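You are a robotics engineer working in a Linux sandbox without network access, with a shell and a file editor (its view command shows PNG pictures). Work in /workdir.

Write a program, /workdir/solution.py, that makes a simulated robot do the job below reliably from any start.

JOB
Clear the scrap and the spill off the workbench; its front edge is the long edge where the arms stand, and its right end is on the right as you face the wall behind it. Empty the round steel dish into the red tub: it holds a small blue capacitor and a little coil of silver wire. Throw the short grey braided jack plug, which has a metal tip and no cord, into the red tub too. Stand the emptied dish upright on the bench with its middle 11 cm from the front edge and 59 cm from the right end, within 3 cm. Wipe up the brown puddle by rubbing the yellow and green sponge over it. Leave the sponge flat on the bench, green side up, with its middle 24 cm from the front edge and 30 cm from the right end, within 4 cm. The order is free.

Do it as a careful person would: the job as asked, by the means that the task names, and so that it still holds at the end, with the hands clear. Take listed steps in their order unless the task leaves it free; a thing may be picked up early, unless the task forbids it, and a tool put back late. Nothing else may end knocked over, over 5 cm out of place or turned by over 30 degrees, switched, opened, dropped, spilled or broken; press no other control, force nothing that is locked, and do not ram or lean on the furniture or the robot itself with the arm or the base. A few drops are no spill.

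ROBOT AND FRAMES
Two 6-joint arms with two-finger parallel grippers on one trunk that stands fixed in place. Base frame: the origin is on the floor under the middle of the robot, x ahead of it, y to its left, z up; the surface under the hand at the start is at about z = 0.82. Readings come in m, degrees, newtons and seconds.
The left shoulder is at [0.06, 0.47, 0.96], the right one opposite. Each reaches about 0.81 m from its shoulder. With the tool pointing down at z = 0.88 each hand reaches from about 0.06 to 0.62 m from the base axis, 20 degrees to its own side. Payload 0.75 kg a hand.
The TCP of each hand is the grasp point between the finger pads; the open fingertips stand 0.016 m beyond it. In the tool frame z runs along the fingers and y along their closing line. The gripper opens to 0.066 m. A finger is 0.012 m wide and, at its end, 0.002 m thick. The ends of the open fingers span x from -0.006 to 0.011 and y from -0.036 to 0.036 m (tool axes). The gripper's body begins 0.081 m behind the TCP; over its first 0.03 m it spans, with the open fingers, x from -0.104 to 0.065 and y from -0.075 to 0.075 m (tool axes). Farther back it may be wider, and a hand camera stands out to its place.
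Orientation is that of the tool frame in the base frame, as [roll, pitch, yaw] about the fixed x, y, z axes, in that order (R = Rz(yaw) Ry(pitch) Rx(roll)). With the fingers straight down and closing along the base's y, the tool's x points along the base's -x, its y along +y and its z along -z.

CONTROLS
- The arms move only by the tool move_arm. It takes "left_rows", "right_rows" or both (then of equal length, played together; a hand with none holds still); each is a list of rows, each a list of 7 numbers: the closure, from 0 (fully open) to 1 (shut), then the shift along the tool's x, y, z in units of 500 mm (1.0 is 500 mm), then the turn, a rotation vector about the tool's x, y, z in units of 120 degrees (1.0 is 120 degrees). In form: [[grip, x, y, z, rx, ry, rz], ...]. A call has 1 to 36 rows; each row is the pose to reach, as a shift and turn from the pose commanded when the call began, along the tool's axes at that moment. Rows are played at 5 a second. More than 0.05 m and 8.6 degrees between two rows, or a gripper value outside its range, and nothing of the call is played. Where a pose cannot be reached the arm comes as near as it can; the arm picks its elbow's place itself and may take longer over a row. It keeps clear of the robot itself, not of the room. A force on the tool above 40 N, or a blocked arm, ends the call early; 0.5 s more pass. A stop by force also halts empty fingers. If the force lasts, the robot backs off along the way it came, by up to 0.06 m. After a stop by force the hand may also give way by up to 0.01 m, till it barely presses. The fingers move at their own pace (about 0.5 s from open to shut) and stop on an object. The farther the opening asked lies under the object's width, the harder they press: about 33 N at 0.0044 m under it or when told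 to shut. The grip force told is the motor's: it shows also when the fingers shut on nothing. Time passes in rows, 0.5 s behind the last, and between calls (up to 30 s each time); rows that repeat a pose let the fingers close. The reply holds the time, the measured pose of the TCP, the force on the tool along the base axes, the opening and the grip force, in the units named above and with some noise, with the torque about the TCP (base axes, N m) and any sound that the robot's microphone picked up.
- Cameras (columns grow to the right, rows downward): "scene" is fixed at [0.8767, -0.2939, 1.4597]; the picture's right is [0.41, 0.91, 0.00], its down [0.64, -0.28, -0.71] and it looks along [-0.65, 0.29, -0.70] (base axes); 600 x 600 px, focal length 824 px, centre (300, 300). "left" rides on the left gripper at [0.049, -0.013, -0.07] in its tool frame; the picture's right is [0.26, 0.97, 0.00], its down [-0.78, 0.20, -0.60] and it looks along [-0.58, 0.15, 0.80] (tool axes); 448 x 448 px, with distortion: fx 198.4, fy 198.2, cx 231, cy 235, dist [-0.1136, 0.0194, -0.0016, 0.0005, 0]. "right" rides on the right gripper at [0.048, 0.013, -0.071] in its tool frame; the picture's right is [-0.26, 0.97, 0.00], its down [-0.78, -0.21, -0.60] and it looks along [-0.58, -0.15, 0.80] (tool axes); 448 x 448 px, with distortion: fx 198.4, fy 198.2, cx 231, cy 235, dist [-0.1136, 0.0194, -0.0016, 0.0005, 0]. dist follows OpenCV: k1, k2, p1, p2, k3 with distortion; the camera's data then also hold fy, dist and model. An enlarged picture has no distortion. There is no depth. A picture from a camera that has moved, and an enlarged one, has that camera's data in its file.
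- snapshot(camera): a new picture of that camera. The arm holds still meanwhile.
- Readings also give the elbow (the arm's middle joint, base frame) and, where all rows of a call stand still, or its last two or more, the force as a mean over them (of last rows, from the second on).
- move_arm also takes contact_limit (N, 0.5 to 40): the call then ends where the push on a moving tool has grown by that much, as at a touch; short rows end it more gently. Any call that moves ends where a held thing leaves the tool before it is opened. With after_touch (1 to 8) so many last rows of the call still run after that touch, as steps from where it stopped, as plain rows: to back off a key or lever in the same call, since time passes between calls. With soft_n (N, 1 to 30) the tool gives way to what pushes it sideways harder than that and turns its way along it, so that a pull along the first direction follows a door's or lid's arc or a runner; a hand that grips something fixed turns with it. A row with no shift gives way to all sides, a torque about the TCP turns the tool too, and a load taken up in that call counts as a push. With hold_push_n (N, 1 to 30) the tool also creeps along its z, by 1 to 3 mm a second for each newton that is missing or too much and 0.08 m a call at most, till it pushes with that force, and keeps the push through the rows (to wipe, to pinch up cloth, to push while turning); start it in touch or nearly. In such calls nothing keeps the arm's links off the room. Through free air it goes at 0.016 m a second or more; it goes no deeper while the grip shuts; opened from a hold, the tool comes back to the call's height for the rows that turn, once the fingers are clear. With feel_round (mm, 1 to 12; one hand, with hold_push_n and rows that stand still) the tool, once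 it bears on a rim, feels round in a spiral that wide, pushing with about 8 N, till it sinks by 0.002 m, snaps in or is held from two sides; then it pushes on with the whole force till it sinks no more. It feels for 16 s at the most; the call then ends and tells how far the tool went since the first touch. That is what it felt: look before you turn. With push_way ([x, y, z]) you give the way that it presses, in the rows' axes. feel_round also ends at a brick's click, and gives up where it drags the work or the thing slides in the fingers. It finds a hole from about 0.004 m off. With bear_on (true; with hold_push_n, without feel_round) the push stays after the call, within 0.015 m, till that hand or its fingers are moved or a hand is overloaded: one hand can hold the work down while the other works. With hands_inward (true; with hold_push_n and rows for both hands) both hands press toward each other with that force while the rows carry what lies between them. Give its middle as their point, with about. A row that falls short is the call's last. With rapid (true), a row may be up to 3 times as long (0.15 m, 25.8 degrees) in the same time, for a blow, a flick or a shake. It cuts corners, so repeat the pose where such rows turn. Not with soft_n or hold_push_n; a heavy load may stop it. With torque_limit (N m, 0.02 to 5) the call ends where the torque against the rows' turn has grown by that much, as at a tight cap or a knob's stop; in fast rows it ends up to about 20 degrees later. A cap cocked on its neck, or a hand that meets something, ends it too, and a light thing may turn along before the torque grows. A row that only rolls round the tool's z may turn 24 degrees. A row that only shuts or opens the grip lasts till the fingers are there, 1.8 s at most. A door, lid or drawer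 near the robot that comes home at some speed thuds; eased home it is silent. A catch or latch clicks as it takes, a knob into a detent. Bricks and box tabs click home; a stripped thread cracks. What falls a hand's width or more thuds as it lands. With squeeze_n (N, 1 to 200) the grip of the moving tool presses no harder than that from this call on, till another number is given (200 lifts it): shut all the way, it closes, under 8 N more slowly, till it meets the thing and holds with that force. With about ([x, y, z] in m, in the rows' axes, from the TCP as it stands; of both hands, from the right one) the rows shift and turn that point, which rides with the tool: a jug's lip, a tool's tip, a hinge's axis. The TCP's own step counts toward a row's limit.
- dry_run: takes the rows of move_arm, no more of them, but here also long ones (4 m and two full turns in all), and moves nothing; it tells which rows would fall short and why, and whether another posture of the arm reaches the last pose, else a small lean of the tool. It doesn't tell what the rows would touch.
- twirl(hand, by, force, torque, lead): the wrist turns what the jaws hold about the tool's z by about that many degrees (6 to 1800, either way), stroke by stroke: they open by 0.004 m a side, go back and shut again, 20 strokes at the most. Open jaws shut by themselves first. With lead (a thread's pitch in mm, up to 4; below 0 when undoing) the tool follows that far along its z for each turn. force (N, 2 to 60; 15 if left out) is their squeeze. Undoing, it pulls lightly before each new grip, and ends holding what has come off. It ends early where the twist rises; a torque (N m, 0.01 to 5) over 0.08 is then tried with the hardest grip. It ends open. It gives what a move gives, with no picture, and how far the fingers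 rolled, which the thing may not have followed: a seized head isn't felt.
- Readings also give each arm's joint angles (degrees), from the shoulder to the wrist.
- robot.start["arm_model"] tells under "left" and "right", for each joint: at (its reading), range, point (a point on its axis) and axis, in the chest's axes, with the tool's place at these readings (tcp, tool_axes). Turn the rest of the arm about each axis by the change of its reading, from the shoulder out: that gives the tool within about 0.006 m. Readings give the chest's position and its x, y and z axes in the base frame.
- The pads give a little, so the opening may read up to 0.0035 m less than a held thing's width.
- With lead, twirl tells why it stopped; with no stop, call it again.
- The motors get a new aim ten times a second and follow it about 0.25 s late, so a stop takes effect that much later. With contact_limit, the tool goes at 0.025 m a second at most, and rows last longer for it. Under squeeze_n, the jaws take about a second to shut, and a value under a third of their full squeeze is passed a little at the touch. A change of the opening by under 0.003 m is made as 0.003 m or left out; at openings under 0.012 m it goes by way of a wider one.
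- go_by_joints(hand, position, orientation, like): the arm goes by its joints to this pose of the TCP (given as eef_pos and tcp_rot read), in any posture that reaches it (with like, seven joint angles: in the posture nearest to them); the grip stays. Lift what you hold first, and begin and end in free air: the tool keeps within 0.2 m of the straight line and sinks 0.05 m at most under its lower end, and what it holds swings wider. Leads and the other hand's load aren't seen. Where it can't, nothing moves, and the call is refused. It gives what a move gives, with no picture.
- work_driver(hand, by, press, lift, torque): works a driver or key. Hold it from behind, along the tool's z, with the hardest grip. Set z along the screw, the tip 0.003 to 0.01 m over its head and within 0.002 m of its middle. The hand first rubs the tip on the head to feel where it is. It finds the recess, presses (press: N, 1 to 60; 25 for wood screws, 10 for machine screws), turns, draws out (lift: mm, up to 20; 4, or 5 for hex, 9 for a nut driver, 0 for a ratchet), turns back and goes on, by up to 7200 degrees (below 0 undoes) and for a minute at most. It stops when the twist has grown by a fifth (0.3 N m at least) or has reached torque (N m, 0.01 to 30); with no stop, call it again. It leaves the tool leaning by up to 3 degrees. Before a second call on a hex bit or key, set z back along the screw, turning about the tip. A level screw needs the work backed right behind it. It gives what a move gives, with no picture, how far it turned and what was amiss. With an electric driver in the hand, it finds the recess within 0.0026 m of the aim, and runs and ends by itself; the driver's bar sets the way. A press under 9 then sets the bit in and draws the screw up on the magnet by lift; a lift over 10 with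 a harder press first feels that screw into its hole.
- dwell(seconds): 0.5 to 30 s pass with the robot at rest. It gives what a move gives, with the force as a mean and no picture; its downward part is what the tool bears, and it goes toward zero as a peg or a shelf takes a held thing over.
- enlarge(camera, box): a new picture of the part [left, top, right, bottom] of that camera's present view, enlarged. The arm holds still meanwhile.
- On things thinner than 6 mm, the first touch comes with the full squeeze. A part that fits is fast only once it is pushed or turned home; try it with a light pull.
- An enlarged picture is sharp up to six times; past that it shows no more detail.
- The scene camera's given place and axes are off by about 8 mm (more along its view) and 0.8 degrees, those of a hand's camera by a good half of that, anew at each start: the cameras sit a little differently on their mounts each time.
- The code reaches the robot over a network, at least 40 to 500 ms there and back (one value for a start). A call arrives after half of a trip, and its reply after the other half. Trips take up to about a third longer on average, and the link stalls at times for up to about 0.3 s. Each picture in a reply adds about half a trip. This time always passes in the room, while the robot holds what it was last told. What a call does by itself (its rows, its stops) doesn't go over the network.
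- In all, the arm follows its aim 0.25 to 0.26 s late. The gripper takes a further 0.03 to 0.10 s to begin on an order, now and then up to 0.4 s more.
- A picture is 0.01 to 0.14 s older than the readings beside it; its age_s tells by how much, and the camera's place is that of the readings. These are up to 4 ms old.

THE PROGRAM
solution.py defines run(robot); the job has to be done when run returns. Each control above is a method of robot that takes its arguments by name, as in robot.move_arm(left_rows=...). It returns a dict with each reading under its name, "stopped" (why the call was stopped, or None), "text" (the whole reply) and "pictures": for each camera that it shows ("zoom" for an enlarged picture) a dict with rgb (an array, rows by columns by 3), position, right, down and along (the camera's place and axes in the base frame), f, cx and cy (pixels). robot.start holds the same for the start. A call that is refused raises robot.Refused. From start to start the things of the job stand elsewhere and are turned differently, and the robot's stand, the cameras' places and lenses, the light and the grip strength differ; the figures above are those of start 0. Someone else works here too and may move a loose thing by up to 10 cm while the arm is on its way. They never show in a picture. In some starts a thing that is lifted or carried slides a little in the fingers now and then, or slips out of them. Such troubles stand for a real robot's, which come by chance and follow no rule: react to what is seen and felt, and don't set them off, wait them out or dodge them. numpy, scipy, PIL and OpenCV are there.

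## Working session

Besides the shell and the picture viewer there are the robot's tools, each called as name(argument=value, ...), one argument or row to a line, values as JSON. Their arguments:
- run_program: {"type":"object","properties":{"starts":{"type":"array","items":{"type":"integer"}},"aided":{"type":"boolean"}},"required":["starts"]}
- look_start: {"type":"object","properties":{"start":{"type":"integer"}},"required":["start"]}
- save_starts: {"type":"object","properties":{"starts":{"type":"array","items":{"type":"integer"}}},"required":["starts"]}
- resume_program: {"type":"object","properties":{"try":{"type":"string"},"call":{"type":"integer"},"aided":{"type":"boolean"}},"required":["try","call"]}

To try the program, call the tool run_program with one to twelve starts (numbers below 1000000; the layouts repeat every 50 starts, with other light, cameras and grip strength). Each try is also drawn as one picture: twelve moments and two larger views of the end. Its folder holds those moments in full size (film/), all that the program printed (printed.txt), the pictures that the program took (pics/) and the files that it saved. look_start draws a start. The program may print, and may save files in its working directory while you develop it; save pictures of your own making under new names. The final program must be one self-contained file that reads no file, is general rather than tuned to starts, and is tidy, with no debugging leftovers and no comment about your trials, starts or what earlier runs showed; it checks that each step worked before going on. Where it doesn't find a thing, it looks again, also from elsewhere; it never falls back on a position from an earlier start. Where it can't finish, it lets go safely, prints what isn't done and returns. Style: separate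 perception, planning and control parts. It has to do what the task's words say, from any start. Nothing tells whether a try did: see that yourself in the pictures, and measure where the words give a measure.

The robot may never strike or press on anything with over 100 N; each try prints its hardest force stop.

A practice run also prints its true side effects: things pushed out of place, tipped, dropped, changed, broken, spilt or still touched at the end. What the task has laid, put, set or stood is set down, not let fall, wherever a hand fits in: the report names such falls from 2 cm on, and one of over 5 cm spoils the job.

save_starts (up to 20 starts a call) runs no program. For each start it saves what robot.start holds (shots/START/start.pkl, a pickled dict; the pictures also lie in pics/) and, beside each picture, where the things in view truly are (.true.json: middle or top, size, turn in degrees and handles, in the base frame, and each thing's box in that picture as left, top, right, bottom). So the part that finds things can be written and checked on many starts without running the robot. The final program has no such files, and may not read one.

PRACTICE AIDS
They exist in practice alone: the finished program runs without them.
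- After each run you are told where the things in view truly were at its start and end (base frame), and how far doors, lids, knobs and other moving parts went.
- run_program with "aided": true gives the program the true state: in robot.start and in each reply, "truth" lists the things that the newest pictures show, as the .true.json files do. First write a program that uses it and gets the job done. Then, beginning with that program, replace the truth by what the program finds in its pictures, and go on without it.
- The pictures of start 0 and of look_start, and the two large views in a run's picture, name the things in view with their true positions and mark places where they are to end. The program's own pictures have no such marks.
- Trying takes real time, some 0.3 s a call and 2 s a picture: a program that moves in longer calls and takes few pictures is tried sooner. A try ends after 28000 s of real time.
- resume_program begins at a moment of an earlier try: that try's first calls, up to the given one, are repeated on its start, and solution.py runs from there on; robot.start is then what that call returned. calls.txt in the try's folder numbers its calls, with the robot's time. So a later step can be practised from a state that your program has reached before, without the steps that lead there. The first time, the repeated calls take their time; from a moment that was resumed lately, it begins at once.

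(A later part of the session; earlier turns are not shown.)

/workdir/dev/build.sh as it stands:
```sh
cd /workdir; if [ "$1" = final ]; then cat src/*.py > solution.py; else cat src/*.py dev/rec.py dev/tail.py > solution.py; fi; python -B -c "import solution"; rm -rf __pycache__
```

View /workdir/runs/011_start1/film.png

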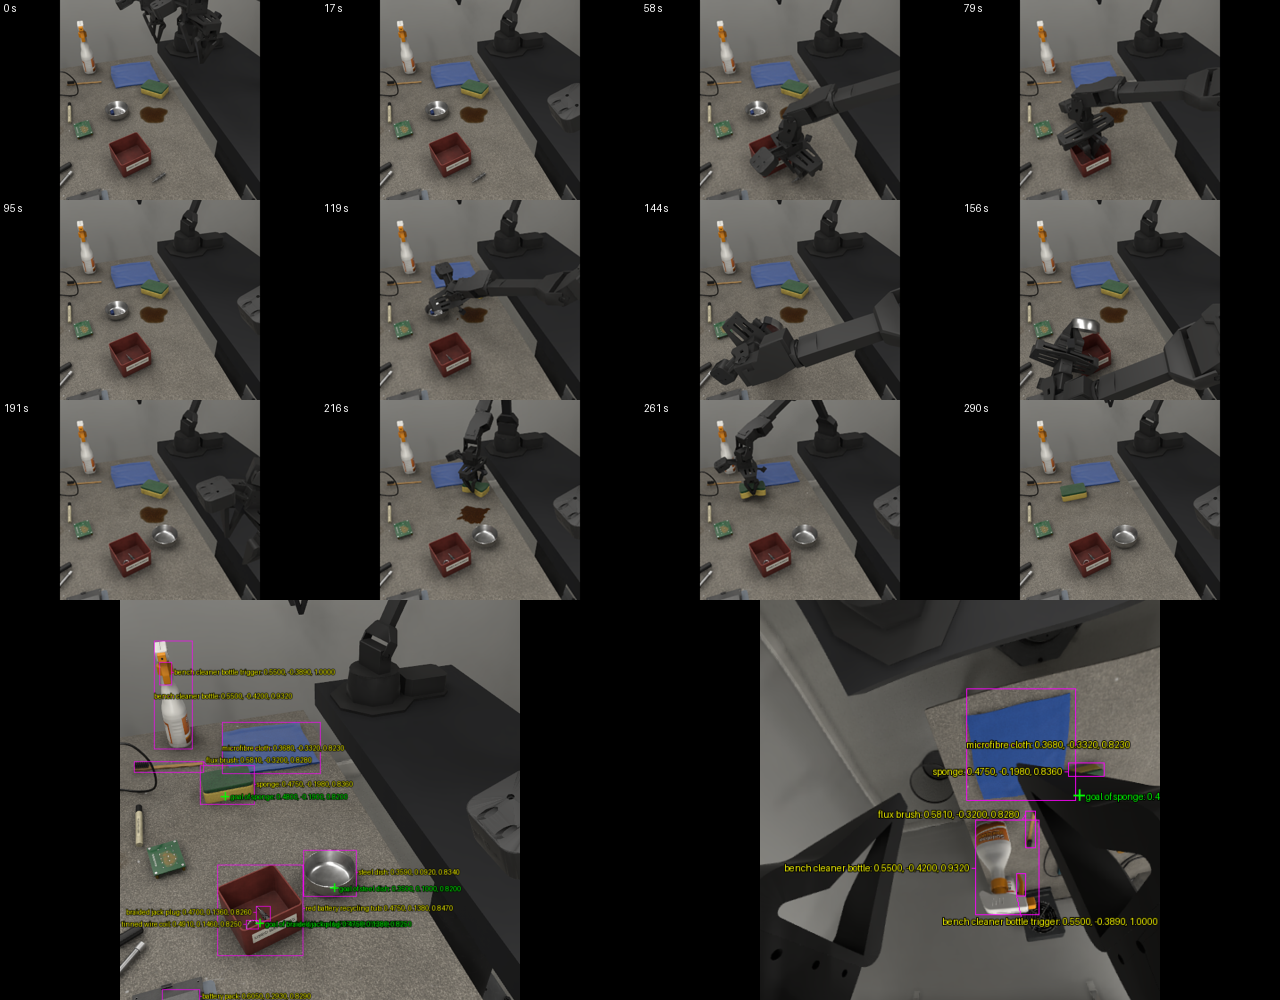

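```bash
cd /workdir; sed -n '8,400p' runs/011_start1/notes.txt | grep -v "route\|moved" | sed 's/Pose(\([^)]*\))/\1/' | cut -c1-200 | head -60
```

```text
 13  15.8 find_edges [ 0.2353 -0.4929] -1.057
 14  15.8 plan_pinches left 0.1838 [0.    0.    0.015] yaw -180.0 tilt 0.0
 17  54.1   look left 78 [0.4197 0.2188 0.8735] yaw 23.9 tilt 0.4 [-0.5 -4.2 -0.6] [-0.5 -2.  -2.3]
 17  54.1 find plug Thing(0.4196 0.2178 -156.4) true [[0.418, 0.22, 0.824], 21, 0]
 19  58.0   look left 72 [0.4202 0.2161 0.843 ] yaw 23.6 tilt 0.2 [-0.5 -4.4 -0.8] [-0.5 -2.  -2.4]
 19  58.0 find plug None true [[0.418, 0.22, 0.824], 21, 0]
 21  60.7   look left 74 [0.4196 0.2165 0.8361] yaw 23.3 tilt 0.1 [-0.7 -4.6 -0.6] [-0.5 -2.  -2.5]
 22  63.7 grip left [0] 0.0063 33
 24  65.6   look left 70 [0.4206 0.2186 0.8537] yaw 23.4 tilt 0.6 [-0.3 -4.3 -0.6] [-0.5 -1.9 -2.3]
 24  65.6      held? dish [[0.48, -0.08, 0.834], -90, 0] cap [[0.497, -0.074, 0.83], -90, 0] coil [[0.465, -0.08, 0.827], -90, 0] plug [[0.42, 0.219, 0.842], 23, 4]
 24  65.6 plan_drop 0.8249 [0.4777 0.1376 0.851 ] yaw -68.5 tilt 0.0
 27  73.9   look left 66 [0.4786 0.1408 0.9093] yaw -68.2 tilt 0.7 [ 1.2 -1.6 -0.7] [-0.1 -1.8 -2. ]
 27  73.9      held? dish [[0.48, -0.08, 0.834], -90, 0] cap [[0.497, -0.074, 0.83], -90, 0] coil [[0.465, -0.08, 0.827], -90, 0] plug [[0.476, 0.139, 0.897], -68, 3]
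 27  73.9 find tub Thing(0.4781 0.1386 104.9) true [[0.475, 0.138, 0.847], -165, 0]
 27  73.9 plan_drop 0.8182 [0.4781 0.1386 0.851 ] yaw -68.4 tilt 0.0
 29  80.8 grip left [0.02] 0.0204 0.1
 32  84.7   look left 66 [0.4791 0.1385 0.9416] yaw -68.3 tilt 0.3 [ 1.2 -1.5 -0.5] [-0.1 -1.9 -1.9]
 36  94.7 find dish Thing(0.4843 -0.0794 0.0) true [[0.48, -0.08, 0.834], -90, 0]
 36  94.7 find tub Thing(0.4777 0.1376 14.7) true [[0.475, 0.138, 0.847], -165, 0]
 36  94.7 find sponge Thing(0.3208 -0.1677 135.3) true [[0.316, -0.168, 0.836], None, None]
 37  94.7 find_capacitor Thing(0.5013 -0.0821 92.2)
 37  94.7 plan_dish_grasp left 0.9053 [-0.0367 -0.008   0.0262] yaw -75.0 tilt 42.0
 40 109.4   look left 67 [ 0.4433 -0.0907  0.8916] yaw -74.2 tilt 42.0 [ 0.1 -2.  -1.4] [ 0.  -3.1 -1. ]
 40 109.4 find dish Thing(0.4833 -0.0797 0.0) true [[0.48, -0.08, 0.834], -90, 0]
 44 114.7   look left 84 [ 0.4473 -0.0862  0.8665] yaw -75.4 tilt 41.5 [ 0.5 -1.9 -1.8] [ 0.  -3.1 -1.2]
 44 114.7 find dish Thing(0.4833 -0.0793 0.0) true [[0.48, -0.08, 0.834], -90, 0]
 47 118.9   look left NOT LOCATED [ 0.4459 -0.0873  0.8447] yaw -74.8 tilt 42.1 [ 0.5 -1.9 -1.8] [ 0.  -3.1 -1.2]
 48 121.2 grip left [0] 0.0052 33.1
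 49 121.2   look left 11 [ 0.4465 -0.0864  0.8446] yaw -75.0 tilt 42.2 [ 0.3 -1.2 -1.5] [ 0.  -3.5 -1. ]
 49 121.2      held? dish [[0.477, -0.08, 0.835], -89, 0] cap [[0.495, -0.074, 0.83], -87, 0] coil [[0.463, -0.08, 0.827], -88, 0] plug [[0.476, 0.138, 0.826], -67, 0]
 51 123.6   look left 61 [ 0.4478 -0.0852  0.854 ] yaw -74.7 tilt 41.6 [ 0.5 -1.9 -1.9] [-0.1 -3.1 -1.3]
 51 123.6      held? dish [[0.478, -0.079, 0.841], -89, 7] cap [[0.495, -0.073, 0.834], -87, 7] coil [[0.463, -0.08, 0.835], -88, 7] plug [[0.476, 0.138, 0.826], -67, 0]
 54 132.1   look left 48 [0.4302 0.0585 0.9247] yaw -5.2 tilt 40.5 [-5.3 -8.7 -0.2] [ 0.4 -1.3 -3. ]
 54 132.1      held? dish [[0.435, 0.092, 0.91], -21, 7] cap [[0.435, 0.111, 0.904], -19, 7] coil [[0.43, 0.079, 0.904], -20, 7] plug [[0.476, 0.138, 0.826], -67, 0]
 54 132.1 find tub None true [[0.475, 0.138, 0.847], -165, 0]
 61 143.5   look left 46 [0.4963 0.1252 0.9537] yaw 56.9 tilt 71.1 [-2.3 -1.3 -5. ] [ 1.  -2.6  0.3]
 61 143.5      held? dish [[0.466, 0.122, 0.927], -33, 97] cap [[0.493, 0.17, 0.828], 31, 36] coil [[0.491, 0.146, 0.825], 51, 0] plug [[0.47, 0.136, 0.826], -69, 0]
 65 147.7   look left 37 [0.5014 0.1246 0.9559] yaw 64.7 tilt 80.3 [-2.4 -2.2 -4.4] [ 1.  -2.6  0.6]
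 65 147.7      held? dish [[0.467, 0.12, 0.933], -40, 108] cap [[0.493, 0.17, 0.828], 31, 36] coil [[0.491, 0.146, 0.825], 51, 0] plug [[0.47, 0.136, 0.826], -69, 0]
 69 152.1   look left 17 [0.5109 0.1329 0.952 ] yaw 72.4 tilt 88.9 [-1.3 -2.  -2.3] [ 1.4 -2.6  0.8]
 69 152.1      held? dish [[0.472, 0.125, 0.932], -45, 118] cap [[0.493, 0.17, 0.828], 31, 36] coil [[0.491, 0.146, 0.825], 51, 0] plug [[0.47, 0.136, 0.826], -69, 0]
 73 156.3   look left 45 [0.5157 0.1383 0.9618] yaw 79.3 tilt 98.2 [-3.1 -4.  -5.5] [ 1.3 -2.   1. ]
 73 156.3      held? dish [[0.477, 0.13, 0.95], -50, 128] cap [[0.493, 0.17, 0.828], 31, 36] coil [[0.491, 0.146, 0.825], 51, 0] plug [[0.47, 0.136, 0.826], -69, 0]
 76 167.5   look left 54 [0.4341 0.0614 0.9243] yaw -7.5 tilt 41.7 [-5.6 -8.9 -0.4] [ 0.5 -1.3 -3.1]
 76 167.5      held? dish [[0.443, 0.094, 0.909], -29, 14] cap [[0.493, 0.17, 0.828], 31, 36] coil [[0.491, 0.146, 0.825], 51, 0] plug [[0.47, 0.136, 0.826], -69, 0]
 78 172.8   look left 66 [0.3428 0.0581 0.8652] yaw -15.1 tilt 42.1 [-8.2 -8.9 -2.2] [ 0.3 -0.6 -3.3]
 78 172.8      held? dish [[0.356, 0.09, 0.85], -37, 13] cap [[0.493, 0.17, 0.828], 31, 36] coil [[0.491, 0.146, 0.825], 51, 0] plug [[0.47, 0.136, 0.826], -69, 0]
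 82 178.0   look left 69 [0.3452 0.0575 0.8498] yaw -15.5 tilt 42.0 [-8.6 -8.6 -2.8] [ 0.4 -0.3 -3.4]
 82 178.0      held? dish [[0.359, 0.089, 0.838], -39, 9] cap [[0.493, 0.17, 0.828], 31, 36] coil [[0.491, 0.146, 0.825], 51, 0] plug [[0.47, 0.136, 0.826], -69, 0]
 83 180.9 grip left [0.022] 0.0218 0.1
 85 183.3   look left 65 [0.3464 0.0632 0.8827] yaw -13.2 tilt 40.6 [-7.4 -8.9 -1.6] [ 0.3 -0.9 -3.3]
 85 183.3 find dish Thing(0.3617 0.0910 0.0) true [[0.359, 0.092, 0.834], -36, 0]
 89 193.0 find dish Thing(0.3620 0.0921 0.0) true [[0.359, 0.092, 0.834], -36, 0]
 89 193.0 find tub Thing(0.4779 0.1377 104.8) true [[0.475, 0.138, 0.847], -166, 0]
 89 193.0 find sponge Thing(0.3207 -0.1677 135.4) true [[0.316, -0.168, 0.836], None, None]
 89 193.0 plan_straddle 0 right
 92 201.3   look right 63 [ 0.3227 -0.1587  0.9001] yaw -45.0 tilt 12.9 [ 0.3  3.  -0.4] [ 0.5 -0.7 -5.1]
 92 201.3 find sponge Thing(0.3203 -0.1688 134.6) true [[0.316, -0.168, 0.836], None, None]
 96 211.0   look right 44 [ 0.315  -0.1751  0.8437] yaw -45.8 tilt 1.5 [0.9 4.  2. ] [-0.2 -0.2 -5.4]
 97 213.6 STOP stopped in row 2 (right hand): the held thing left the tool; the commanded pose is now the measured one
```

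```bash
cd /workdir; ls; wc -l src/*; cat src/00_head.py src/10_see.py
```

```text
dev
pics
runs
shots
solution.py
src
start0
  149 src/00_head.py
  349 src/10_see.py
  172 src/15_things.py
  352 src/20_plan.py
  135 src/30_control.py
  207 src/40_job.py
 1364 total
"""Clears a workbench with two arms: scrap into the tub, dish and sponge to their places, puddle wiped up.

Perception  matches the grain of the bench top between the cameras. That yields one map of the bench,
            the true pose of a hand from one picture, and the places of the things.
Planning    chooses hands, grasps and paths that are in reach and clear of the things on the bench.
Control     moves the hands to true poses.
Job         runs the steps and checks each one.

Lengths are in metres and angles in degrees, in the robot's base frame.
"""
import copy
from contextlib import suppress
from dataclasses import dataclass, replace
from functools import cached_property
from itertools import product

import cv2
import numpy as np
from scipy.ndimage import map_coordinates
from scipy.optimize import least_squares, minimize
from scipy.spatial.transform import Rotation

BENCH_Z = 0.82
HANDS = ("left", "right")

# Goals: distance from the front edge, distance from the right end.
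DISH_GOAL = (0.11, 0.59)
SPONGE_GOAL = (0.24, 0.30)


@dataclass(frozen=True)
class Shape:
    """An upright prism with rounded corners."""
    length: float
    width: float
    corner: float
    height: float


TUB = Shape(0.0895, 0.0895, 0.006, 0.055)
SPONGE = Shape(0.095, 0.065, 0.008, 0.031)
DISH = Shape(0.079, 0.079, 0.0395, 0.029)
PLUG = Shape(0.044, 0.007, 0.003, 0.007)
CAPACITOR = Shape(0.019, 0.0125, 0.002, 0.0125)
COIL = Shape(0.020, 0.014, 0.007, 0.006)

FULL_OPENING = 0.066
FINGERTIP = 0.016  # how far the fingertips stand beyond the TCP
X_AXIS, Y_AXIS, UP = np.eye(3)
FINGERS_DOWN = np.diag([-1.0, 1.0, -1.0])


class Failed(Exception):
    """A step could not be done."""


# ---------------------------------------------------------------- geometry

def turn(axis, degrees):
    """The rotation about an axis; either may be an array of many."""
    vectors = np.asarray(axis, float) * np.asarray(degrees, float)[..., None]
    return Rotation.from_rotvec(vectors.reshape(-1, 3), degrees=True).as_matrix().reshape(vectors.shape + (3,))


def turn_between(a, b):
    """The rotation vector, in base axes, that takes orientation a to b."""
    return Rotation.from_matrix(b @ a.T).as_rotvec(degrees=True)


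def wrapped(degrees):
    return (degrees + 180) % 360 - 180


def heading(degrees):
    return np.stack([np.cos(np.radians(degrees)), np.sin(np.radians(degrees))], -1)


def bearing(vector):
    return np.degrees(np.arctan2(vector[..., 1], vector[..., 0]))


def at_height(xy, height=0.0):
    """The point at this height over the bench."""
    xy = np.asarray(xy, float)[..., :2]
    return np.concatenate([xy, np.full(xy.shape[:-1] + (1,), BENCH_Z + height)], -1)


def distance(a, b):
    return float(np.linalg.norm(np.subtract(a, b)))


@dataclass(frozen=True, eq=False)
class Pose:
    """A position and an orientation, or arrays of many."""
    p: np.ndarray
    R: np.ndarray

    @classmethod
    def stack(cls, poses):
        return cls(np.array([pose.p for pose in poses]), np.array([pose.R for pose in poses]))

    def __getitem__(self, index):
        return Pose(self.p[index], self.R[index])

    def __matmul__(self, other):
        """Chains two poses, or carries points from this frame into its parent."""
        if isinstance(other, Pose):
            return Pose(self.p + (self.R @ other.p[..., None])[..., 0], self.R @ other.R)
        return (self.p if self.p.ndim == 1 else self.p[..., None, :]) + other @ np.swapaxes(self.R, -1, -2)

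    def inverse(self):
        return Pose(-self.R.T @ self.p, self.R.T)

    def raised(self, height):
        return self.shifted(height * UP)

    def shifted(self, shift):
        return Pose(self.p + shift, self.R)

    def nudged(self, change):
        """Shifted by the first three numbers and turned by the last three (radians)."""
        return Pose(self.p + change[:3], Rotation.from_rotvec(change[3:]).as_matrix() @ self.R)

    def toward(self, other, share):
        return Pose(self.p + share * (other.p - self.p), turn(turn_between(self.R, other.R), share) @ self.R)


@dataclass(frozen=True, eq=False)
class Thing:
    """A thing that rests on the bench; yaw is the heading of its length."""
    shape: Shape
    xy: np.ndarray
    yaw: float = 0.0

    @property
    def pose(self):
        return Pose(at_height(self.xy), turn(UP, self.yaw))

    def turned_like(self, other):
        """The same thing, its yaw given as near to the other's as a half turn allows."""
        return replace(self, yaw=other.yaw + (0 if self.shape is DISH else wrapped(2 * (self.yaw - other.yaw)) / 2))

    def outside(self, points):
        """The signed distance of points from the footprint."""
        s = self.shape
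        local = np.abs((np.asarray(points)[..., :2] - self.xy) @ heading(np.array([self.yaw, self.yaw + 90])).T)
        over = local - [s.length / 2 - s.corner, s.width / 2 - s.corner]
        return np.linalg.norm(np.maximum(over, 0), axis=-1) + np.minimum(over.max(-1), 0) - s.corner


# ---------------------------------------------------------------- perception: pictures

# Hue range and least chroma, relative to the colour of the bench.
COLOURS = {"red": (-20, 25, 0.22), "brown": (42, 74, 0.16), "yellow to green": (73, 172, 0.24),
           "green": (128, 172, 0.24), "blue": (212, 275, 0.20)}
WORK_AREA = (np.array([0.17, -0.45]), np.array([0.68, 0.50]))


def blur(image, sigma):
    return cv2.GaussianBlur(np.asarray(image, np.float32), (0, 0), sigma)


def masked_blur(image, mask, sigma):
    return blur(image * mask, sigma) / (blur(mask, sigma) + 1e-4)


def grown(mask, radius):
    """The mask dilated, or eroded for a negative radius."""
    kernel = cv2.getStructuringElement(cv2.MORPH_ELLIPSE, (2 * abs(radius) + 1,) * 2)
    return (cv2.dilate if radius > 0 else cv2.erode)(mask.astype(np.uint8), kernel) > 0


def blobs(mask, least):
    """The connected parts of at least so many cells, the largest first."""
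    count, labels, stats, _ = cv2.connectedComponentsWithStats(mask.astype(np.uint8))
    areas = stats[:, cv2.CC_STAT_AREA]
    return [labels == k for k in sorted(range(1, count), key=lambda k: -areas[k]) if areas[k] >= least]


def sample(image, uv):
    return map_coordinates(np.asarray(image, np.float32), np.moveaxis(uv[..., ::-1], -1, 0), order=1, mode="nearest")


class Grid:
    """Square cells on the bench; rows run along x and columns along y."""

    def __init__(self, low, high, step=0.001):
        self.step = step
        self.low = np.round(np.asarray(low, float) / step) * step
        self.shape = tuple(np.maximum(np.round((np.asarray(high) - self.low) / step).astype(int), 2))

    @classmethod
    def around(cls, xy, radius, step=0.001):
        return cls(np.asarray(xy[:2]) - radius, np.asarray(xy[:2]) + radius, step)

    def place(self, cell):
        return self.low + np.asarray(cell) * self.step

    def cell(self, xy):
        return (np.asarray(xy)[..., :2] - self.low) / self.step

    def points(self, height=0.0):
        return at_height(self.place(np.moveaxis(np.indices(self.shape), 0, -1)), height)


class View:
    """A picture with its camera's pose. Colours are given relative to tint, the colour of the bench."""

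    def __init__(self, picture, tint=None):
        self.rgb = np.asarray(picture["rgb"])
        axes = np.array([picture["right"], picture["down"], picture["along"]], float).T
        self.pose = Pose(np.array(picture["position"], float), Rotation.from_matrix(axes).as_matrix())
        self.focal = np.array([picture["f"], picture.get("fy", picture["f"])], float)
        self.centre = np.array([picture["cx"], picture["cy"]], float) - 0.5
        self.distortion = np.array(picture.get("dist", np.zeros(5)), float)
        self.fingers = np.zeros(self.rgb.shape[:2], bool)
        self.tint = self._bench_colour() if tint is None else tint

    def _bench_colour(self):
        uv = np.moveaxis(np.indices(self.rgb.shape[:2])[::-1, 3::6, 3::6], 0, -1).reshape(-1, 2)
        xy = self.on_plane(uv)[:, :2]
        colours = self.rgb[uv[:, 1], uv[:, 0]].astype(float) + 4
        pale = (colours.mean(1) > 62) & (colours.min(1) > 0.55 * colours.max(1))
        on_bench = pale & np.all((xy > (0.28, -0.4)) & (xy < (0.6, 0.45)), axis=1)
        return np.median(colours[on_bench if on_bench.sum() > 60 else slice(None)], axis=0)

    def at(self, pose):
        view = copy.copy(self)
        view.pose = pose
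        return view

    def project(self, points):
        q = (np.asarray(points) - self.pose.p) @ self.pose.R
        x, y = np.clip(np.moveaxis(q[..., :2] / np.maximum(q[..., 2:], 1e-4), -1, 0), -5, 5)
        k1, k2, p1, p2, k3 = self.distortion
        r = x * x + y * y
        radial = 1 + r * (k1 + r * (k2 + r * k3))
        bent = [x * radial + 2 * p1 * x * y + p2 * (r + 2 * x * x), y * radial + p1 * (r + 2 * y * y) + 2 * p2 * x * y]
        return np.stack(bent, -1) * self.focal + self.centre

    def on_plane(self, uv, height=0.0):
        """Where the rays through these pixels meet the level plane at this height over the bench."""
        bent = ((np.asarray(uv, float) - self.centre) / self.focal).reshape(-1, 1, 2)
        steps = (cv2.TERM_CRITERIA_COUNT, 20, 0)
        flat = cv2.undistortPointsIter(bent, np.eye(3), self.distortion, None, None, steps).reshape(-1, 2)
        rays = np.c_[flat, np.ones(len(flat))] @ self.pose.R.T
        return self.pose.p + rays * ((BENCH_Z + height - self.pose.p[2]) / np.minimum(rays[:, 2:], -1e-3))

    def shows(self, uv):
        inside = np.all((uv > 1) & (uv < np.array(self.fingers.shape[::-1]) - 2), axis=-1)
        return inside & (sample(self.fingers, uv) < 0.01)

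    def plan(self, grid, height, *images):
        """Which cells of a level plane are in view, then each image as seen from above on that plane."""
        uv = self.project(grid.points(height)).astype(np.float32)
        middle = self.on_plane(np.array(self.fingers.shape[::-1]) / 2, height)[0]
        sigma = max(0.4 * grid.step / self.pixel_size(middle), 0.1)
        warped = [cv2.remap(blur(image, sigma), uv, None, cv2.INTER_LINEAR, borderMode=cv2.BORDER_REPLICATE)
                  for image in images]
        return self.shows(uv), *warped

    def pixel_size(self, points):
        """About how much of the bench one pixel covers at these points."""
        ray = np.asarray(points) - self.pose.p
        far = np.linalg.norm(ray, axis=-1)
        off_axis = np.maximum(ray @ self.pose.R[:, 2] / far, 0.05)
        return far / self.focal[0] * off_axis / np.sqrt(np.maximum(-ray[..., 2] / far, 0.01))

    @cached_property
    def light(self):
        return np.log((self.rgb.mean(-1, dtype=np.float32) + 4) / np.float32(self.tint.mean()))

    @cached_property
    def _hue_chroma(self):
        logs = np.log((blur(self.rgb, 0.7) + 4) / self.tint.astype(np.float32))
        a, b = logs[..., 0] - logs[..., 1], logs[..., 1] - logs[..., 2]
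        return (np.degrees(np.arctan2(b, a)) + 60) % 360 - 60, np.hypot(a, b)

    @property
    def chroma(self):
        return self._hue_chroma[1]

    @property
    def black(self):
        """Where the robot itself, or another black thing, may hide something."""
        return self.fingers | ((self.light < -0.7) & (self.chroma < 0.22))

    def colour(self, name):
        low, high, least = COLOURS[name]
        hue, chroma = self._hue_chroma
        return (hue > low) & (hue < high) & (chroma > least) & (self.light > -2.2) & ~self.fingers


# ---------------------------------------------------------------- perception: the bench and the cameras

def grain(view, grid):
    """The speckle of the bare bench at unit contrast, and the cells in which it shows."""
    seen, light, chroma = view.plan(grid, 0.0, view.light, view.chroma)
    smooth = blur(light, 2.0)
    other = ~seen | (blur(chroma, 1.5) > 0.15) | (smooth < -0.8) | (np.abs(smooth - blur(light, 5.0)) > 0.06)
    bare = ~grown(other, 3) & (view.pixel_size(grid.points()) < 0.003)
    speckle = (blur(light, 1.0) - masked_blur(light, bare, 4.0)) * bare
    contrast = np.sqrt(masked_blur(speckle ** 2, bare, 10))
    bare &= contrast > 0.003
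    return np.clip(speckle / (contrast + 1e-4), -2.5, 2.5) * bare, bare


class BenchMap:
    """The grain of the bench top, against which a picture's true camera pose is found."""
    PATCH = 16

    def __init__(self):
        self.grid = Grid((0.02, -0.80), (0.86, 0.70))
        self.grain = np.zeros(self.grid.shape, np.float32)
        self.known = np.zeros(self.grid.shape, bool)

    def add(self, view, renew=False):
        speckle, bare = grain(view, self.grid)
        new = bare if renew else bare & ~self.known
        self.grain[new] = speckle[new]
        self.known |= new

    def _matches(self, view, search):
        """Middles of patches where the view puts them, and where the map has them."""
        half, reach = self.PATCH, self.PATCH + search
        span, margin = min(0.42, 2.2 * (view.pose.p[2] - BENCH_Z)), (search + 2) * self.grid.step
        grid = Grid(np.maximum(view.pose.p[:2] - span, self.grid.low + margin),
                    np.minimum(view.pose.p[:2] + span, self.grid.place(self.grid.shape) - margin))
        speckle, bare = grain(view, grid)
        top, left = np.round(self.grid.cell(grid.low)).astype(int)
        known = self.known[top:top + bare.shape[0], left:left + bare.shape[1]]
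        size = (2 * half + 1,) * 2
        usable = (cv2.blur(bare.astype(np.float32), size) > 0.65) & (cv2.blur(known.astype(np.float32), size) > 0.5)
        usable[:half] = usable[-half - 1:] = usable[:, :half] = usable[:, -half - 1:] = False
        stride = max(7, int(np.sqrt(usable.sum() / 70)))
        pairs = []
        for r, c in np.argwhere(usable[::stride, ::stride]) * stride:
            area = self.grain[top + r - reach:top + r + reach + 1, left + c - reach:left + c + reach + 1]
            patch = speckle[r - half:r + half + 1, c - half:c + half + 1]
            score = cv2.matchTemplate(area, patch, cv2.TM_CCORR) / patch.size
            i, j = np.unravel_index(score.argmax(), score.shape)
            if score[i, j] > 0.25 and 0 < i < 2 * search and 0 < j < 2 * search:
                sides = np.array([[score[i - 1, j], score[i + 1, j]], [score[i, j - 1], score[i, j + 1]]])
                peak = (i, j) + (sides[:, 0] - sides[:, 1]) / (2 * sides.sum(1) - 4 * score[i, j] - 1e-9)
                pairs.append([grid.place((r, c)), grid.place((r, c) + peak - search)])
        return np.array(pairs).reshape(-1, 2, 2).transpose(1, 0, 2)

    def locate(self, guess, search=70):
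        """The view at its true pose with its ties to the map (points, pixels), or None."""
        view = guess
        for cells, tolerance in ((search, 0.003), (10, 0.0015), (4, 0.001)):
            seen, mapped = self._matches(view, cells)
            fitting = cv2.findHomography(seen, mapped, cv2.RANSAC, tolerance, maxIters=4000)[1] if len(seen) > 9 else None
            if fitting is None or fitting.sum() < 10:
                return None
            fitting = fitting.ravel() > 0
            points, pixels = at_height(mapped[fitting]), view.project(at_height(seen[fitting]))

            def misfit(change):
                pixel_errors = guess.at(guess.pose.nudged(change)).project(points) - pixels
                return np.r_[pixel_errors.ravel() / 0.5, change[:3] / 0.015, change[3:] / 0.08]

            change = least_squares(misfit, np.zeros(6), x_scale=[0.01] * 3 + [0.05] * 3, loss="soft_l1").x
            if np.linalg.norm(change[:3]) > 0.09 or np.linalg.norm(change[3:]) > 0.22:
                return None
            view = guess.at(guess.pose.nudged(change))
        view.ties = points, pixels
        return view


def adjust_scene_camera(scene, hand_views):
    """The scene camera's pose that agrees best with the hands' pictures and the arms' readings.

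    hand_views holds, for each picture, the view as read, the TCP as read and the view located on the scene's map.
    """
    in_scene = [scene.project(located.ties[0]) for _, _, located in hand_views]

    def misfit(changes):
        changes = changes.reshape(-1, 6)
        camera = scene.at(scene.pose.nudged(changes[0]))
        errors = [changes[0, :3] @ scene.pose.R / (0.006, 0.006, 0.012), changes[0, 3:] / 0.01]
        for (read, tcp, located), uv, change in zip(hand_views, in_scene, changes[1:]):
            pose = located.pose.nudged(change)
            errors += [(located.at(pose).project(camera.on_plane(uv)) - located.ties[1]).ravel() / 0.3,
                       (pose @ (read.pose.inverse() @ tcp) - tcp) / (0.008, 0.008, 0.005),
                       turn_between(read.pose.R, pose.R) / 4]
        return np.concatenate(errors)

    count = len(hand_views) + 1
    fit = least_squares(misfit, np.zeros(6 * count), x_scale=0.01, loss="soft_l1", max_nfev=25)
    return scene.pose.nudged(fit.x[:6])


@dataclass(frozen=True, eq=False)
class BenchEdges:
    """The bench's front right corner, the way into the bench and the way along it."""
    corner: np.ndarray
    inward: np.ndarray
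    leftward: np.ndarray

    def place(self, from_front, from_right):
        return self.corner + from_front * self.inward + from_right * self.leftward

    def depth(self, xy):
        """How far points lie inside the nearer of the two edges."""
        offset = np.asarray(xy)[..., :2] - self.corner
        return np.minimum(offset @ self.inward, offset @ self.leftward)


def find_edges(views):
    """The bench top is where located views agree on the grain. None unless its front and right edges both show."""
    grid = Grid((0.08, -0.80), (0.70, 0.45))
    grains, bares = zip(*(grain(view, grid) for view in views))
    witnesses = np.sum(bares, axis=0)
    agreement = (np.sum(grains, axis=0) ** 2 - np.sum(np.square(grains), axis=0)) / np.maximum(witnesses * (witnesses - 1), 1)
    top = blobs(grown(grown(blur(agreement, 4) > 0.22, -4), 4), 1500)
    if not top:
        return None
    top = np.any(top, axis=0)
    in_view = np.sum([view.plan(grid, 0.0)[0] & (view.pixel_size(grid.points()) < 0.0028) for view in views], axis=0)
    in_view = grown(in_view >= 2, -15)

    def border(axis):
        first, along = top.argmax(axis), np.arange(top.shape[1 - axis])
        cells = np.c_[first, along] if axis == 0 else np.c_[along, first]
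        return grid.place(cells[top.any(axis) & in_view[tuple(cells.T)]])

    def line(points, normal):
        """Support and offset of the outermost straight run of border points."""
        offsets = np.sort(points @ normal)
        support = np.searchsorted(offsets, offsets + 0.005) - np.arange(len(offsets))
        if not len(offsets) or support.max() < 50:
            return 0, 0.0
        outer = np.flatnonzero(support >= 50)[0]
        best = outer + support[outer:np.searchsorted(offsets, offsets[outer] + 0.008)].argmax()
        return support[best], np.median(offsets[best:best + support[best]])

    front, right = border(0), border(1)
    yaw = max(np.arange(-6, 6.1, 0.25), key=lambda yaw: line(front, heading(yaw))[0])
    support, offset = line(front, heading(yaw))
    if support < 150:
        return None
    on_edge = front[np.abs(front @ heading(yaw) - offset) < 0.005]
    yaw = -np.degrees(np.arctan(np.polyfit(on_edge[:, 1], on_edge[:, 0], 1)[0]))
    inward, leftward = heading(yaw), heading(yaw + 90)
    support, end = line(right, leftward)
    if not support or (grid.place(np.argwhere(top)) @ leftward < end - 0.015).sum() > 300:
        return None
    blind_strip = 0.004
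    return BenchEdges((np.median(on_edge @ inward) - blind_strip) * inward + (end - blind_strip) * leftward, inward, leftward)


def finger_edges(opening, side):
    """Three edges of a finger's outline in the tool frame, as (from, to): lower edge, tip and outer ridge."""
    low, high = (np.array([x, side * opening / 2, FINGERTIP - 0.001]) for x in (-0.0042, 0.0054))
    outer = high + (0, side * 0.0019, 0)
    return [(low + 0.03 * np.array([-0.357, side * 0.102, -1]), low), (low, high),
            (outer, outer + 0.018 * np.array([0.2, side * 0.456, -1]))]


def calibrate_mount(view, mount, opening):
    """The camera's true pose in the tool frame, from the fingers' outline against the bench; None if it is unclear."""
    shares = np.linspace(0.1, 0.9, 9)[:, None]
    edges = [(a + shares * (b - a), side) for side in (-1, 1) for a, b in finger_edges(opening, side)]
    points = np.concatenate([edge for edge, _ in edges])
    outward = []
    for edge, side in edges:
        first, last = view.at(mount).project(edge[[0, -1]])
        outward += [side * np.array([last[1] - first[1], first[0] - last[0]]) / distance(first, last)] * len(edge)
    outward = np.array(outward)

    def contrast(shifts, light, gap):
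        uv = view.at(mount).project(points - np.reshape(shifts, (-1, 1, 3)))
        return np.clip(sample(light, uv + gap * outward) - sample(light, uv - gap * outward), -0.3, 1.0).mean(1)

    brightness = np.exp(view.light)
    shifts = np.moveaxis(np.mgrid[-12:13, -12:13, -12:13:2], 0, -1).reshape(-1, 3) * 0.001
    rough = shifts[contrast(shifts, blur(brightness, 1.2), 2.0).argmax()]
    sharp = blur(brightness, 0.6)
    fit = minimize(lambda shift: -contrast(shift, sharp, 1.0)[0], rough, method="Nelder-Mead",
                   options={"initial_simplex": rough + 0.001 * np.eye(4, 3), "xatol": 2e-5, "fatol": 1e-5})
    return mount.shifted(fit.x) if contrast(fit.x, sharp, 3.0)[0] > 0.35 else None


def finger_mask(view, mount, opening):
    """The pixels of a hand camera's view that its own fingers cover."""
    mask = np.zeros(view.rgb.shape[:2], np.uint8)
    for side in (-1, 1):
        (lower, low), _, (outer, ridge) = finger_edges(opening, side)
        root = [low + 2.6 * (lower - low), outer + 3.6 * (ridge - outer)]
        outline = np.concatenate([np.linspace(a, b, 12) for a, b in ((root[0], low), (outer, root[1]))])
        uv = view.at(mount).project(outline)
        far = uv[[-1, 0]] + [[side * 900, 500], [0, 900]]
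        cv2.fillPoly(mask, [np.round(np.r_[uv, far]).astype(np.int32)], 1)
    dark = [part for part in blobs(grown(view.black, -2), 400) if (part & (mask > 0)).any()]
    near = grown(mask, int(0.22 * view.focal[0])) if dark else False
    return grown((mask > 0) | (np.any(dark, axis=0) & near), 3)
```

```bash
cd /workdir; cat src/15_things.py
```

```text
# ---------------------------------------------------------------- perception: the things

def search_grid(near, radius, step=0.001):
    return Grid(*WORK_AREA, step) if near is None else Grid.around(near, radius, step)


def beyond_outline(view, thing, points):
    """How far points on the plane of a thing's top lie outside the thing's outline."""
    shape, eye = thing.shape, view.pose.p
    angles = np.arange(0, 360, 1.5)
    normals = heading(thing.yaw + angles)
    halves = np.array([shape.length, shape.width]) / 2 - shape.corner
    top = normals @ thing.xy + np.abs(heading(angles)) @ halves + shape.corner
    shrink = (eye[2] - BENCH_Z - shape.height) / (eye[2] - BENCH_Z - 0.0015)
    foot = normals @ eye[:2] + shrink * (top - normals @ eye[:2])
    return (points[:, :2] @ normals.T - np.maximum(top, foot)).max(1)


def find_prism(view, shape, body, top, near, radius):
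    """The prism whose outline fits a blob of the mask body best and whose top shows the mask top; or None."""
    grid = search_grid(near, radius + 0.11)
    seen, body, top, black = view.plan(grid, shape.height, body, top, view.black)
    open_view = grown(seen & ~grown(grown(black > 0.5, -6), 8), -1)
    best, best_score = None, 0.6
    for blob in blobs(grown(grown(seen & (blur(body, 0.8) > 0.5), 3), -3), 0.3e6 * shape.length * shape.width)[:4]:
        contours = cv2.findContours(blob.astype(np.uint8), cv2.RETR_EXTERNAL, cv2.CHAIN_APPROX_NONE)[0]
        cells = max(contours, key=len)[::2, 0, ::-1]
        points = grid.place(cells[open_view[tuple(cells.T)]])
        if len(points) < 40:
            continue
        middle = grid.place(np.argwhere(blob).mean(0))
        sharpness = max(0.001, view.pixel_size(at_height(middle)))

        def misfit(x):
            return np.r_[beyond_outline(view, Thing(shape, x[:2], x[2]), points) - x[3], 2 * x[3]]

        lean = (middle - view.pose.p[:2]) * shape.height / (view.pose.p[2] - BENCH_Z - shape.height)
        fits = [least_squares(misfit, [*(middle + lean / 2), yaw, 0], x_scale=[0.001, 0.001, 1, 0.001], loss="cauchy",
                              f_scale=1.5 * sharpness, max_nfev=25, bounds=([-9, -9, -900, -0.003], [9, 9, 900, 0.003]))
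                for yaw in range(0, 90 if shape.length == shape.width else 180, 22)]
        fit = min(fits, key=lambda fit: fit.cost)
        thing = Thing(shape, fit.x[:2], fit.x[2] % 180)
        on_outline = np.abs(fit.fun) < 0.0008 + sharpness
        face = (thing.outside(grid.points()) < -0.003) & open_view
        score = on_outline.sum() * 2 * grid.step / (shape.length + shape.width)
        if (face.sum() > 500 and top[face].mean() > 0.88 and on_outline.mean() > 0.6 and score > best_score
                and (near is None or distance(thing.xy, near) < radius)):
            best, best_score = thing, score
    return best


def find_tub(view, near=None, radius=0.15):
    red = view.colour("red")
    return find_prism(view, TUB, red, red | view.black, near, radius)


def find_sponge(view, near=None, radius=0.15):
    """The sponge, if it lies green side up."""
    return find_prism(view, SPONGE, view.colour("yellow to green"), view.colour("green"), near, radius)


def rim_strength(view, light, dish_poses):
    """For each pose of the dish's foot, how sharp an edge runs along its rim, and the share of the rim in view."""
    spokes = np.c_[heading(np.arange(0, 360, 4.0)), np.zeros(90)]
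    rings = np.array([spokes * (DISH.corner + gap) + DISH.height * UP for gap in (-0.0013, 0, 0.0013)])
    uv = view.project(np.array([pose @ rings for pose in dish_poses]))
    inner, middle, outer = np.moveaxis(sample(light, uv), 1, 0)
    shown = view.shows(uv[:, 1])
    edge = np.tanh((np.abs(inner - middle) + np.abs(outer - middle)) / 0.5) * shown
    return edge.sum(1) / np.maximum(shown.sum(1), 30), shown.mean(1)


def find_dish(view, near=None, radius=0.15):
    """The upright dish, by its round rim about a smooth, colourless inside; or None."""
    grid = search_grid(near, radius + 0.05)
    seen, light, chroma, black = view.plan(grid, DISH.height, view.light, view.chroma, view.black)
    usable = grown(seen, -2)
    dx, dy = np.gradient(blur(light, 0.9))
    slope = (dx + 1j * dy) ** 2
    edge = slope / (np.abs(slope) + 0.03 ** 2) * usable
    size = int(DISH.corner / grid.step) + 4
    offsets = np.add.outer(np.arange(-size, size + 1), 1j * np.arange(-size, size + 1))
    ring = np.exp(-0.5 * ((np.abs(offsets) - DISH.corner / grid.step) / 1.2) ** 2)
    radial = ring / ring.sum() * np.exp(2j * np.angle(offsets))
    inside = np.abs(offsets) < DISH.corner / grid.step - 3

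    def gather(image, kernel):
        return cv2.filter2D(np.float32(image), -1, np.float32(kernel), borderType=cv2.BORDER_CONSTANT)

    shown = gather(usable, ring / ring.sum())
    score = (gather(edge.real, radial.real) + gather(edge.imag, radial.imag)) / np.maximum(shown, 0.6)
    unlike_steel = gather(usable & ((chroma > 0.2) | (black > 0.5)), inside / inside.sum())
    gleam = gather(usable & (blur(light, 1.5) > 0.15), inside / inside.sum()) / np.maximum(shown, 0.4)
    score *= (unlike_steel < 0.3) & (gleam > 0.07) & (gleam < 0.8) & (shown > 0.4)
    if near is not None:
        score *= np.linalg.norm(grid.points()[..., :2] - near, axis=-1) < radius
    if score.max() < 0.27:
        return None
    xy = grid.place(np.unravel_index(score.argmax(), score.shape))
    trials = xy + np.moveaxis(np.mgrid[-6:7, -6:7], 0, -1).reshape(-1, 2) * 0.0003
    strength = rim_strength(view, view.light, [Thing(DISH, trial).pose for trial in trials])[0]
    return Thing(DISH, trials[strength.argmax()])


def strays(view, grid, height):
    """Small things that lie alone on the bench, as (Thing with its measured size, its cells)."""
    seen, light, chroma, black = view.plan(grid, height, view.light, view.chroma, view.black)
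    per_mm = 0.001 / grid.step
    large = blobs(grown((chroma > 0.2) | (black > 0.5), -int(2 * per_mm)), 350 * per_mm ** 2)
    usable = seen & ~grown(np.any(large, axis=0), int(4 * per_mm)) if large else seen
    ground = masked_blur(light, usable, 5 * per_mm)
    detail = blur(np.abs(blur(light, 0.7 * per_mm) - blur(light, 2 * per_mm)), 3 * per_mm)
    speckled = detail > 0.5 * np.median(detail[usable]) if usable.any() else usable
    for _ in range(2):
        oddness = np.sqrt(blur((blur(light, 0.5 * per_mm) - ground) ** 2 * usable, 1.3 * per_mm))
        usual = np.median(oddness[usable]) if usable.any() else 1.0
        odd = usable & (oddness > 0.045 + 1.7 * usual)
        ground = masked_blur(light, usable & ~grown(odd, int(per_mm)), 6 * per_mm)
    found = []
    for blob in blobs(grown(grown(odd, int(2 * per_mm)), -int(2 * per_mm)), 50 * per_mm ** 2):
        cells = np.argwhere(blob)
        if len(cells) > 1100 * per_mm ** 2:
            continue
        points = grid.place(cells)
        weights = np.minimum(oddness[blob], 0.3)
        axes = np.linalg.eigh(np.cov(points.T, aweights=weights))[1].T[::-1]
        low, high = np.percentile(points @ axes.T, [1, 99], axis=0)
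        middle = [(low[0] + high[0]) / 2, np.average(points @ axes[1], weights=weights)] @ axes
        thing = Thing(Shape(*(high - low), 0.0, 2 * height), middle, bearing(axes[0]))
        margin = 12 * int(per_mm)
        window = tuple(slice(max(a - margin, 0), b + margin) for a, b in zip(cells.min(0), cells.max(0)))
        around = grown(blob[window], 7 * int(per_mm)) & ~grown(blob[window], 2 * int(per_mm))
        if (usable & ~odd & speckled & (np.abs(ground) < 0.55))[window][around].mean() > 0.72:
            found.append((thing, blob, oddness[blob].mean(), np.median(chroma[blob])))
    return found


def find_plugs(view, near=None, radius=0.15):
    """Grey things of the plug's size that lie alone on the bench, the likeliest first."""
    fine = near is not None and view.pixel_size(at_height(near)) < 0.0008
    ranked = []
    for thing, _, oddness, chroma in strays(view, search_grid(near, radius + 0.04, 0.0005 if fine else 0.001), PLUG.height / 2):
        length, width = thing.shape.length, thing.shape.width
        if 0.026 < length < 0.054 and 0.007 < width < 0.024 and length > 1.9 * width and chroma < 0.2:
            if near is None or distance(thing.xy, near) < radius:
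                ranked.append((abs(length - PLUG.length) - 0.05 * min(oddness, 0.3), Thing(PLUG, thing.xy, thing.yaw)))
    return [thing for _, thing in sorted(ranked, key=lambda pair: pair[0])]


def find_puddle(view):
    """The places that the puddle covers, or None. Glints on it are filled in."""
    grid = Grid(*WORK_AREA)
    seen, brown = view.plan(grid, 0.0, view.colour("brown") & (view.light < -0.15))
    for blob in blobs(grown(grown(grown(seen & (brown > 0.5), -1), 6), -5), 700):
        hull = np.zeros(grid.shape, np.uint8)
        cv2.fillConvexPoly(hull, cv2.convexHull(np.argwhere(blob)[:, ::-1].astype(np.int32)), 1)
        if grown(hull, -14).any():
            return grid.place(np.argwhere(hull[::2, ::2]) * 2)
    return None



def find_capacitor(view, near, radius, floor=0.0):
    """The blue capacitor, lying at this height over the bench; or None."""
    grid = Grid.around(near, radius)
    seen, blue = view.plan(grid, floor + CAPACITOR.height / 2, view.colour("blue"))
    for blob in blobs(grown(grown(seen & (blue > 0.5), 2), -2), 70):
        points = grid.place(np.argwhere(blob))
        if len(points) < 700:
            return Thing(CAPACITOR, points.mean(0), bearing(np.linalg.eigh(np.cov(points.T))[1][:, 1]))
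    return None
```

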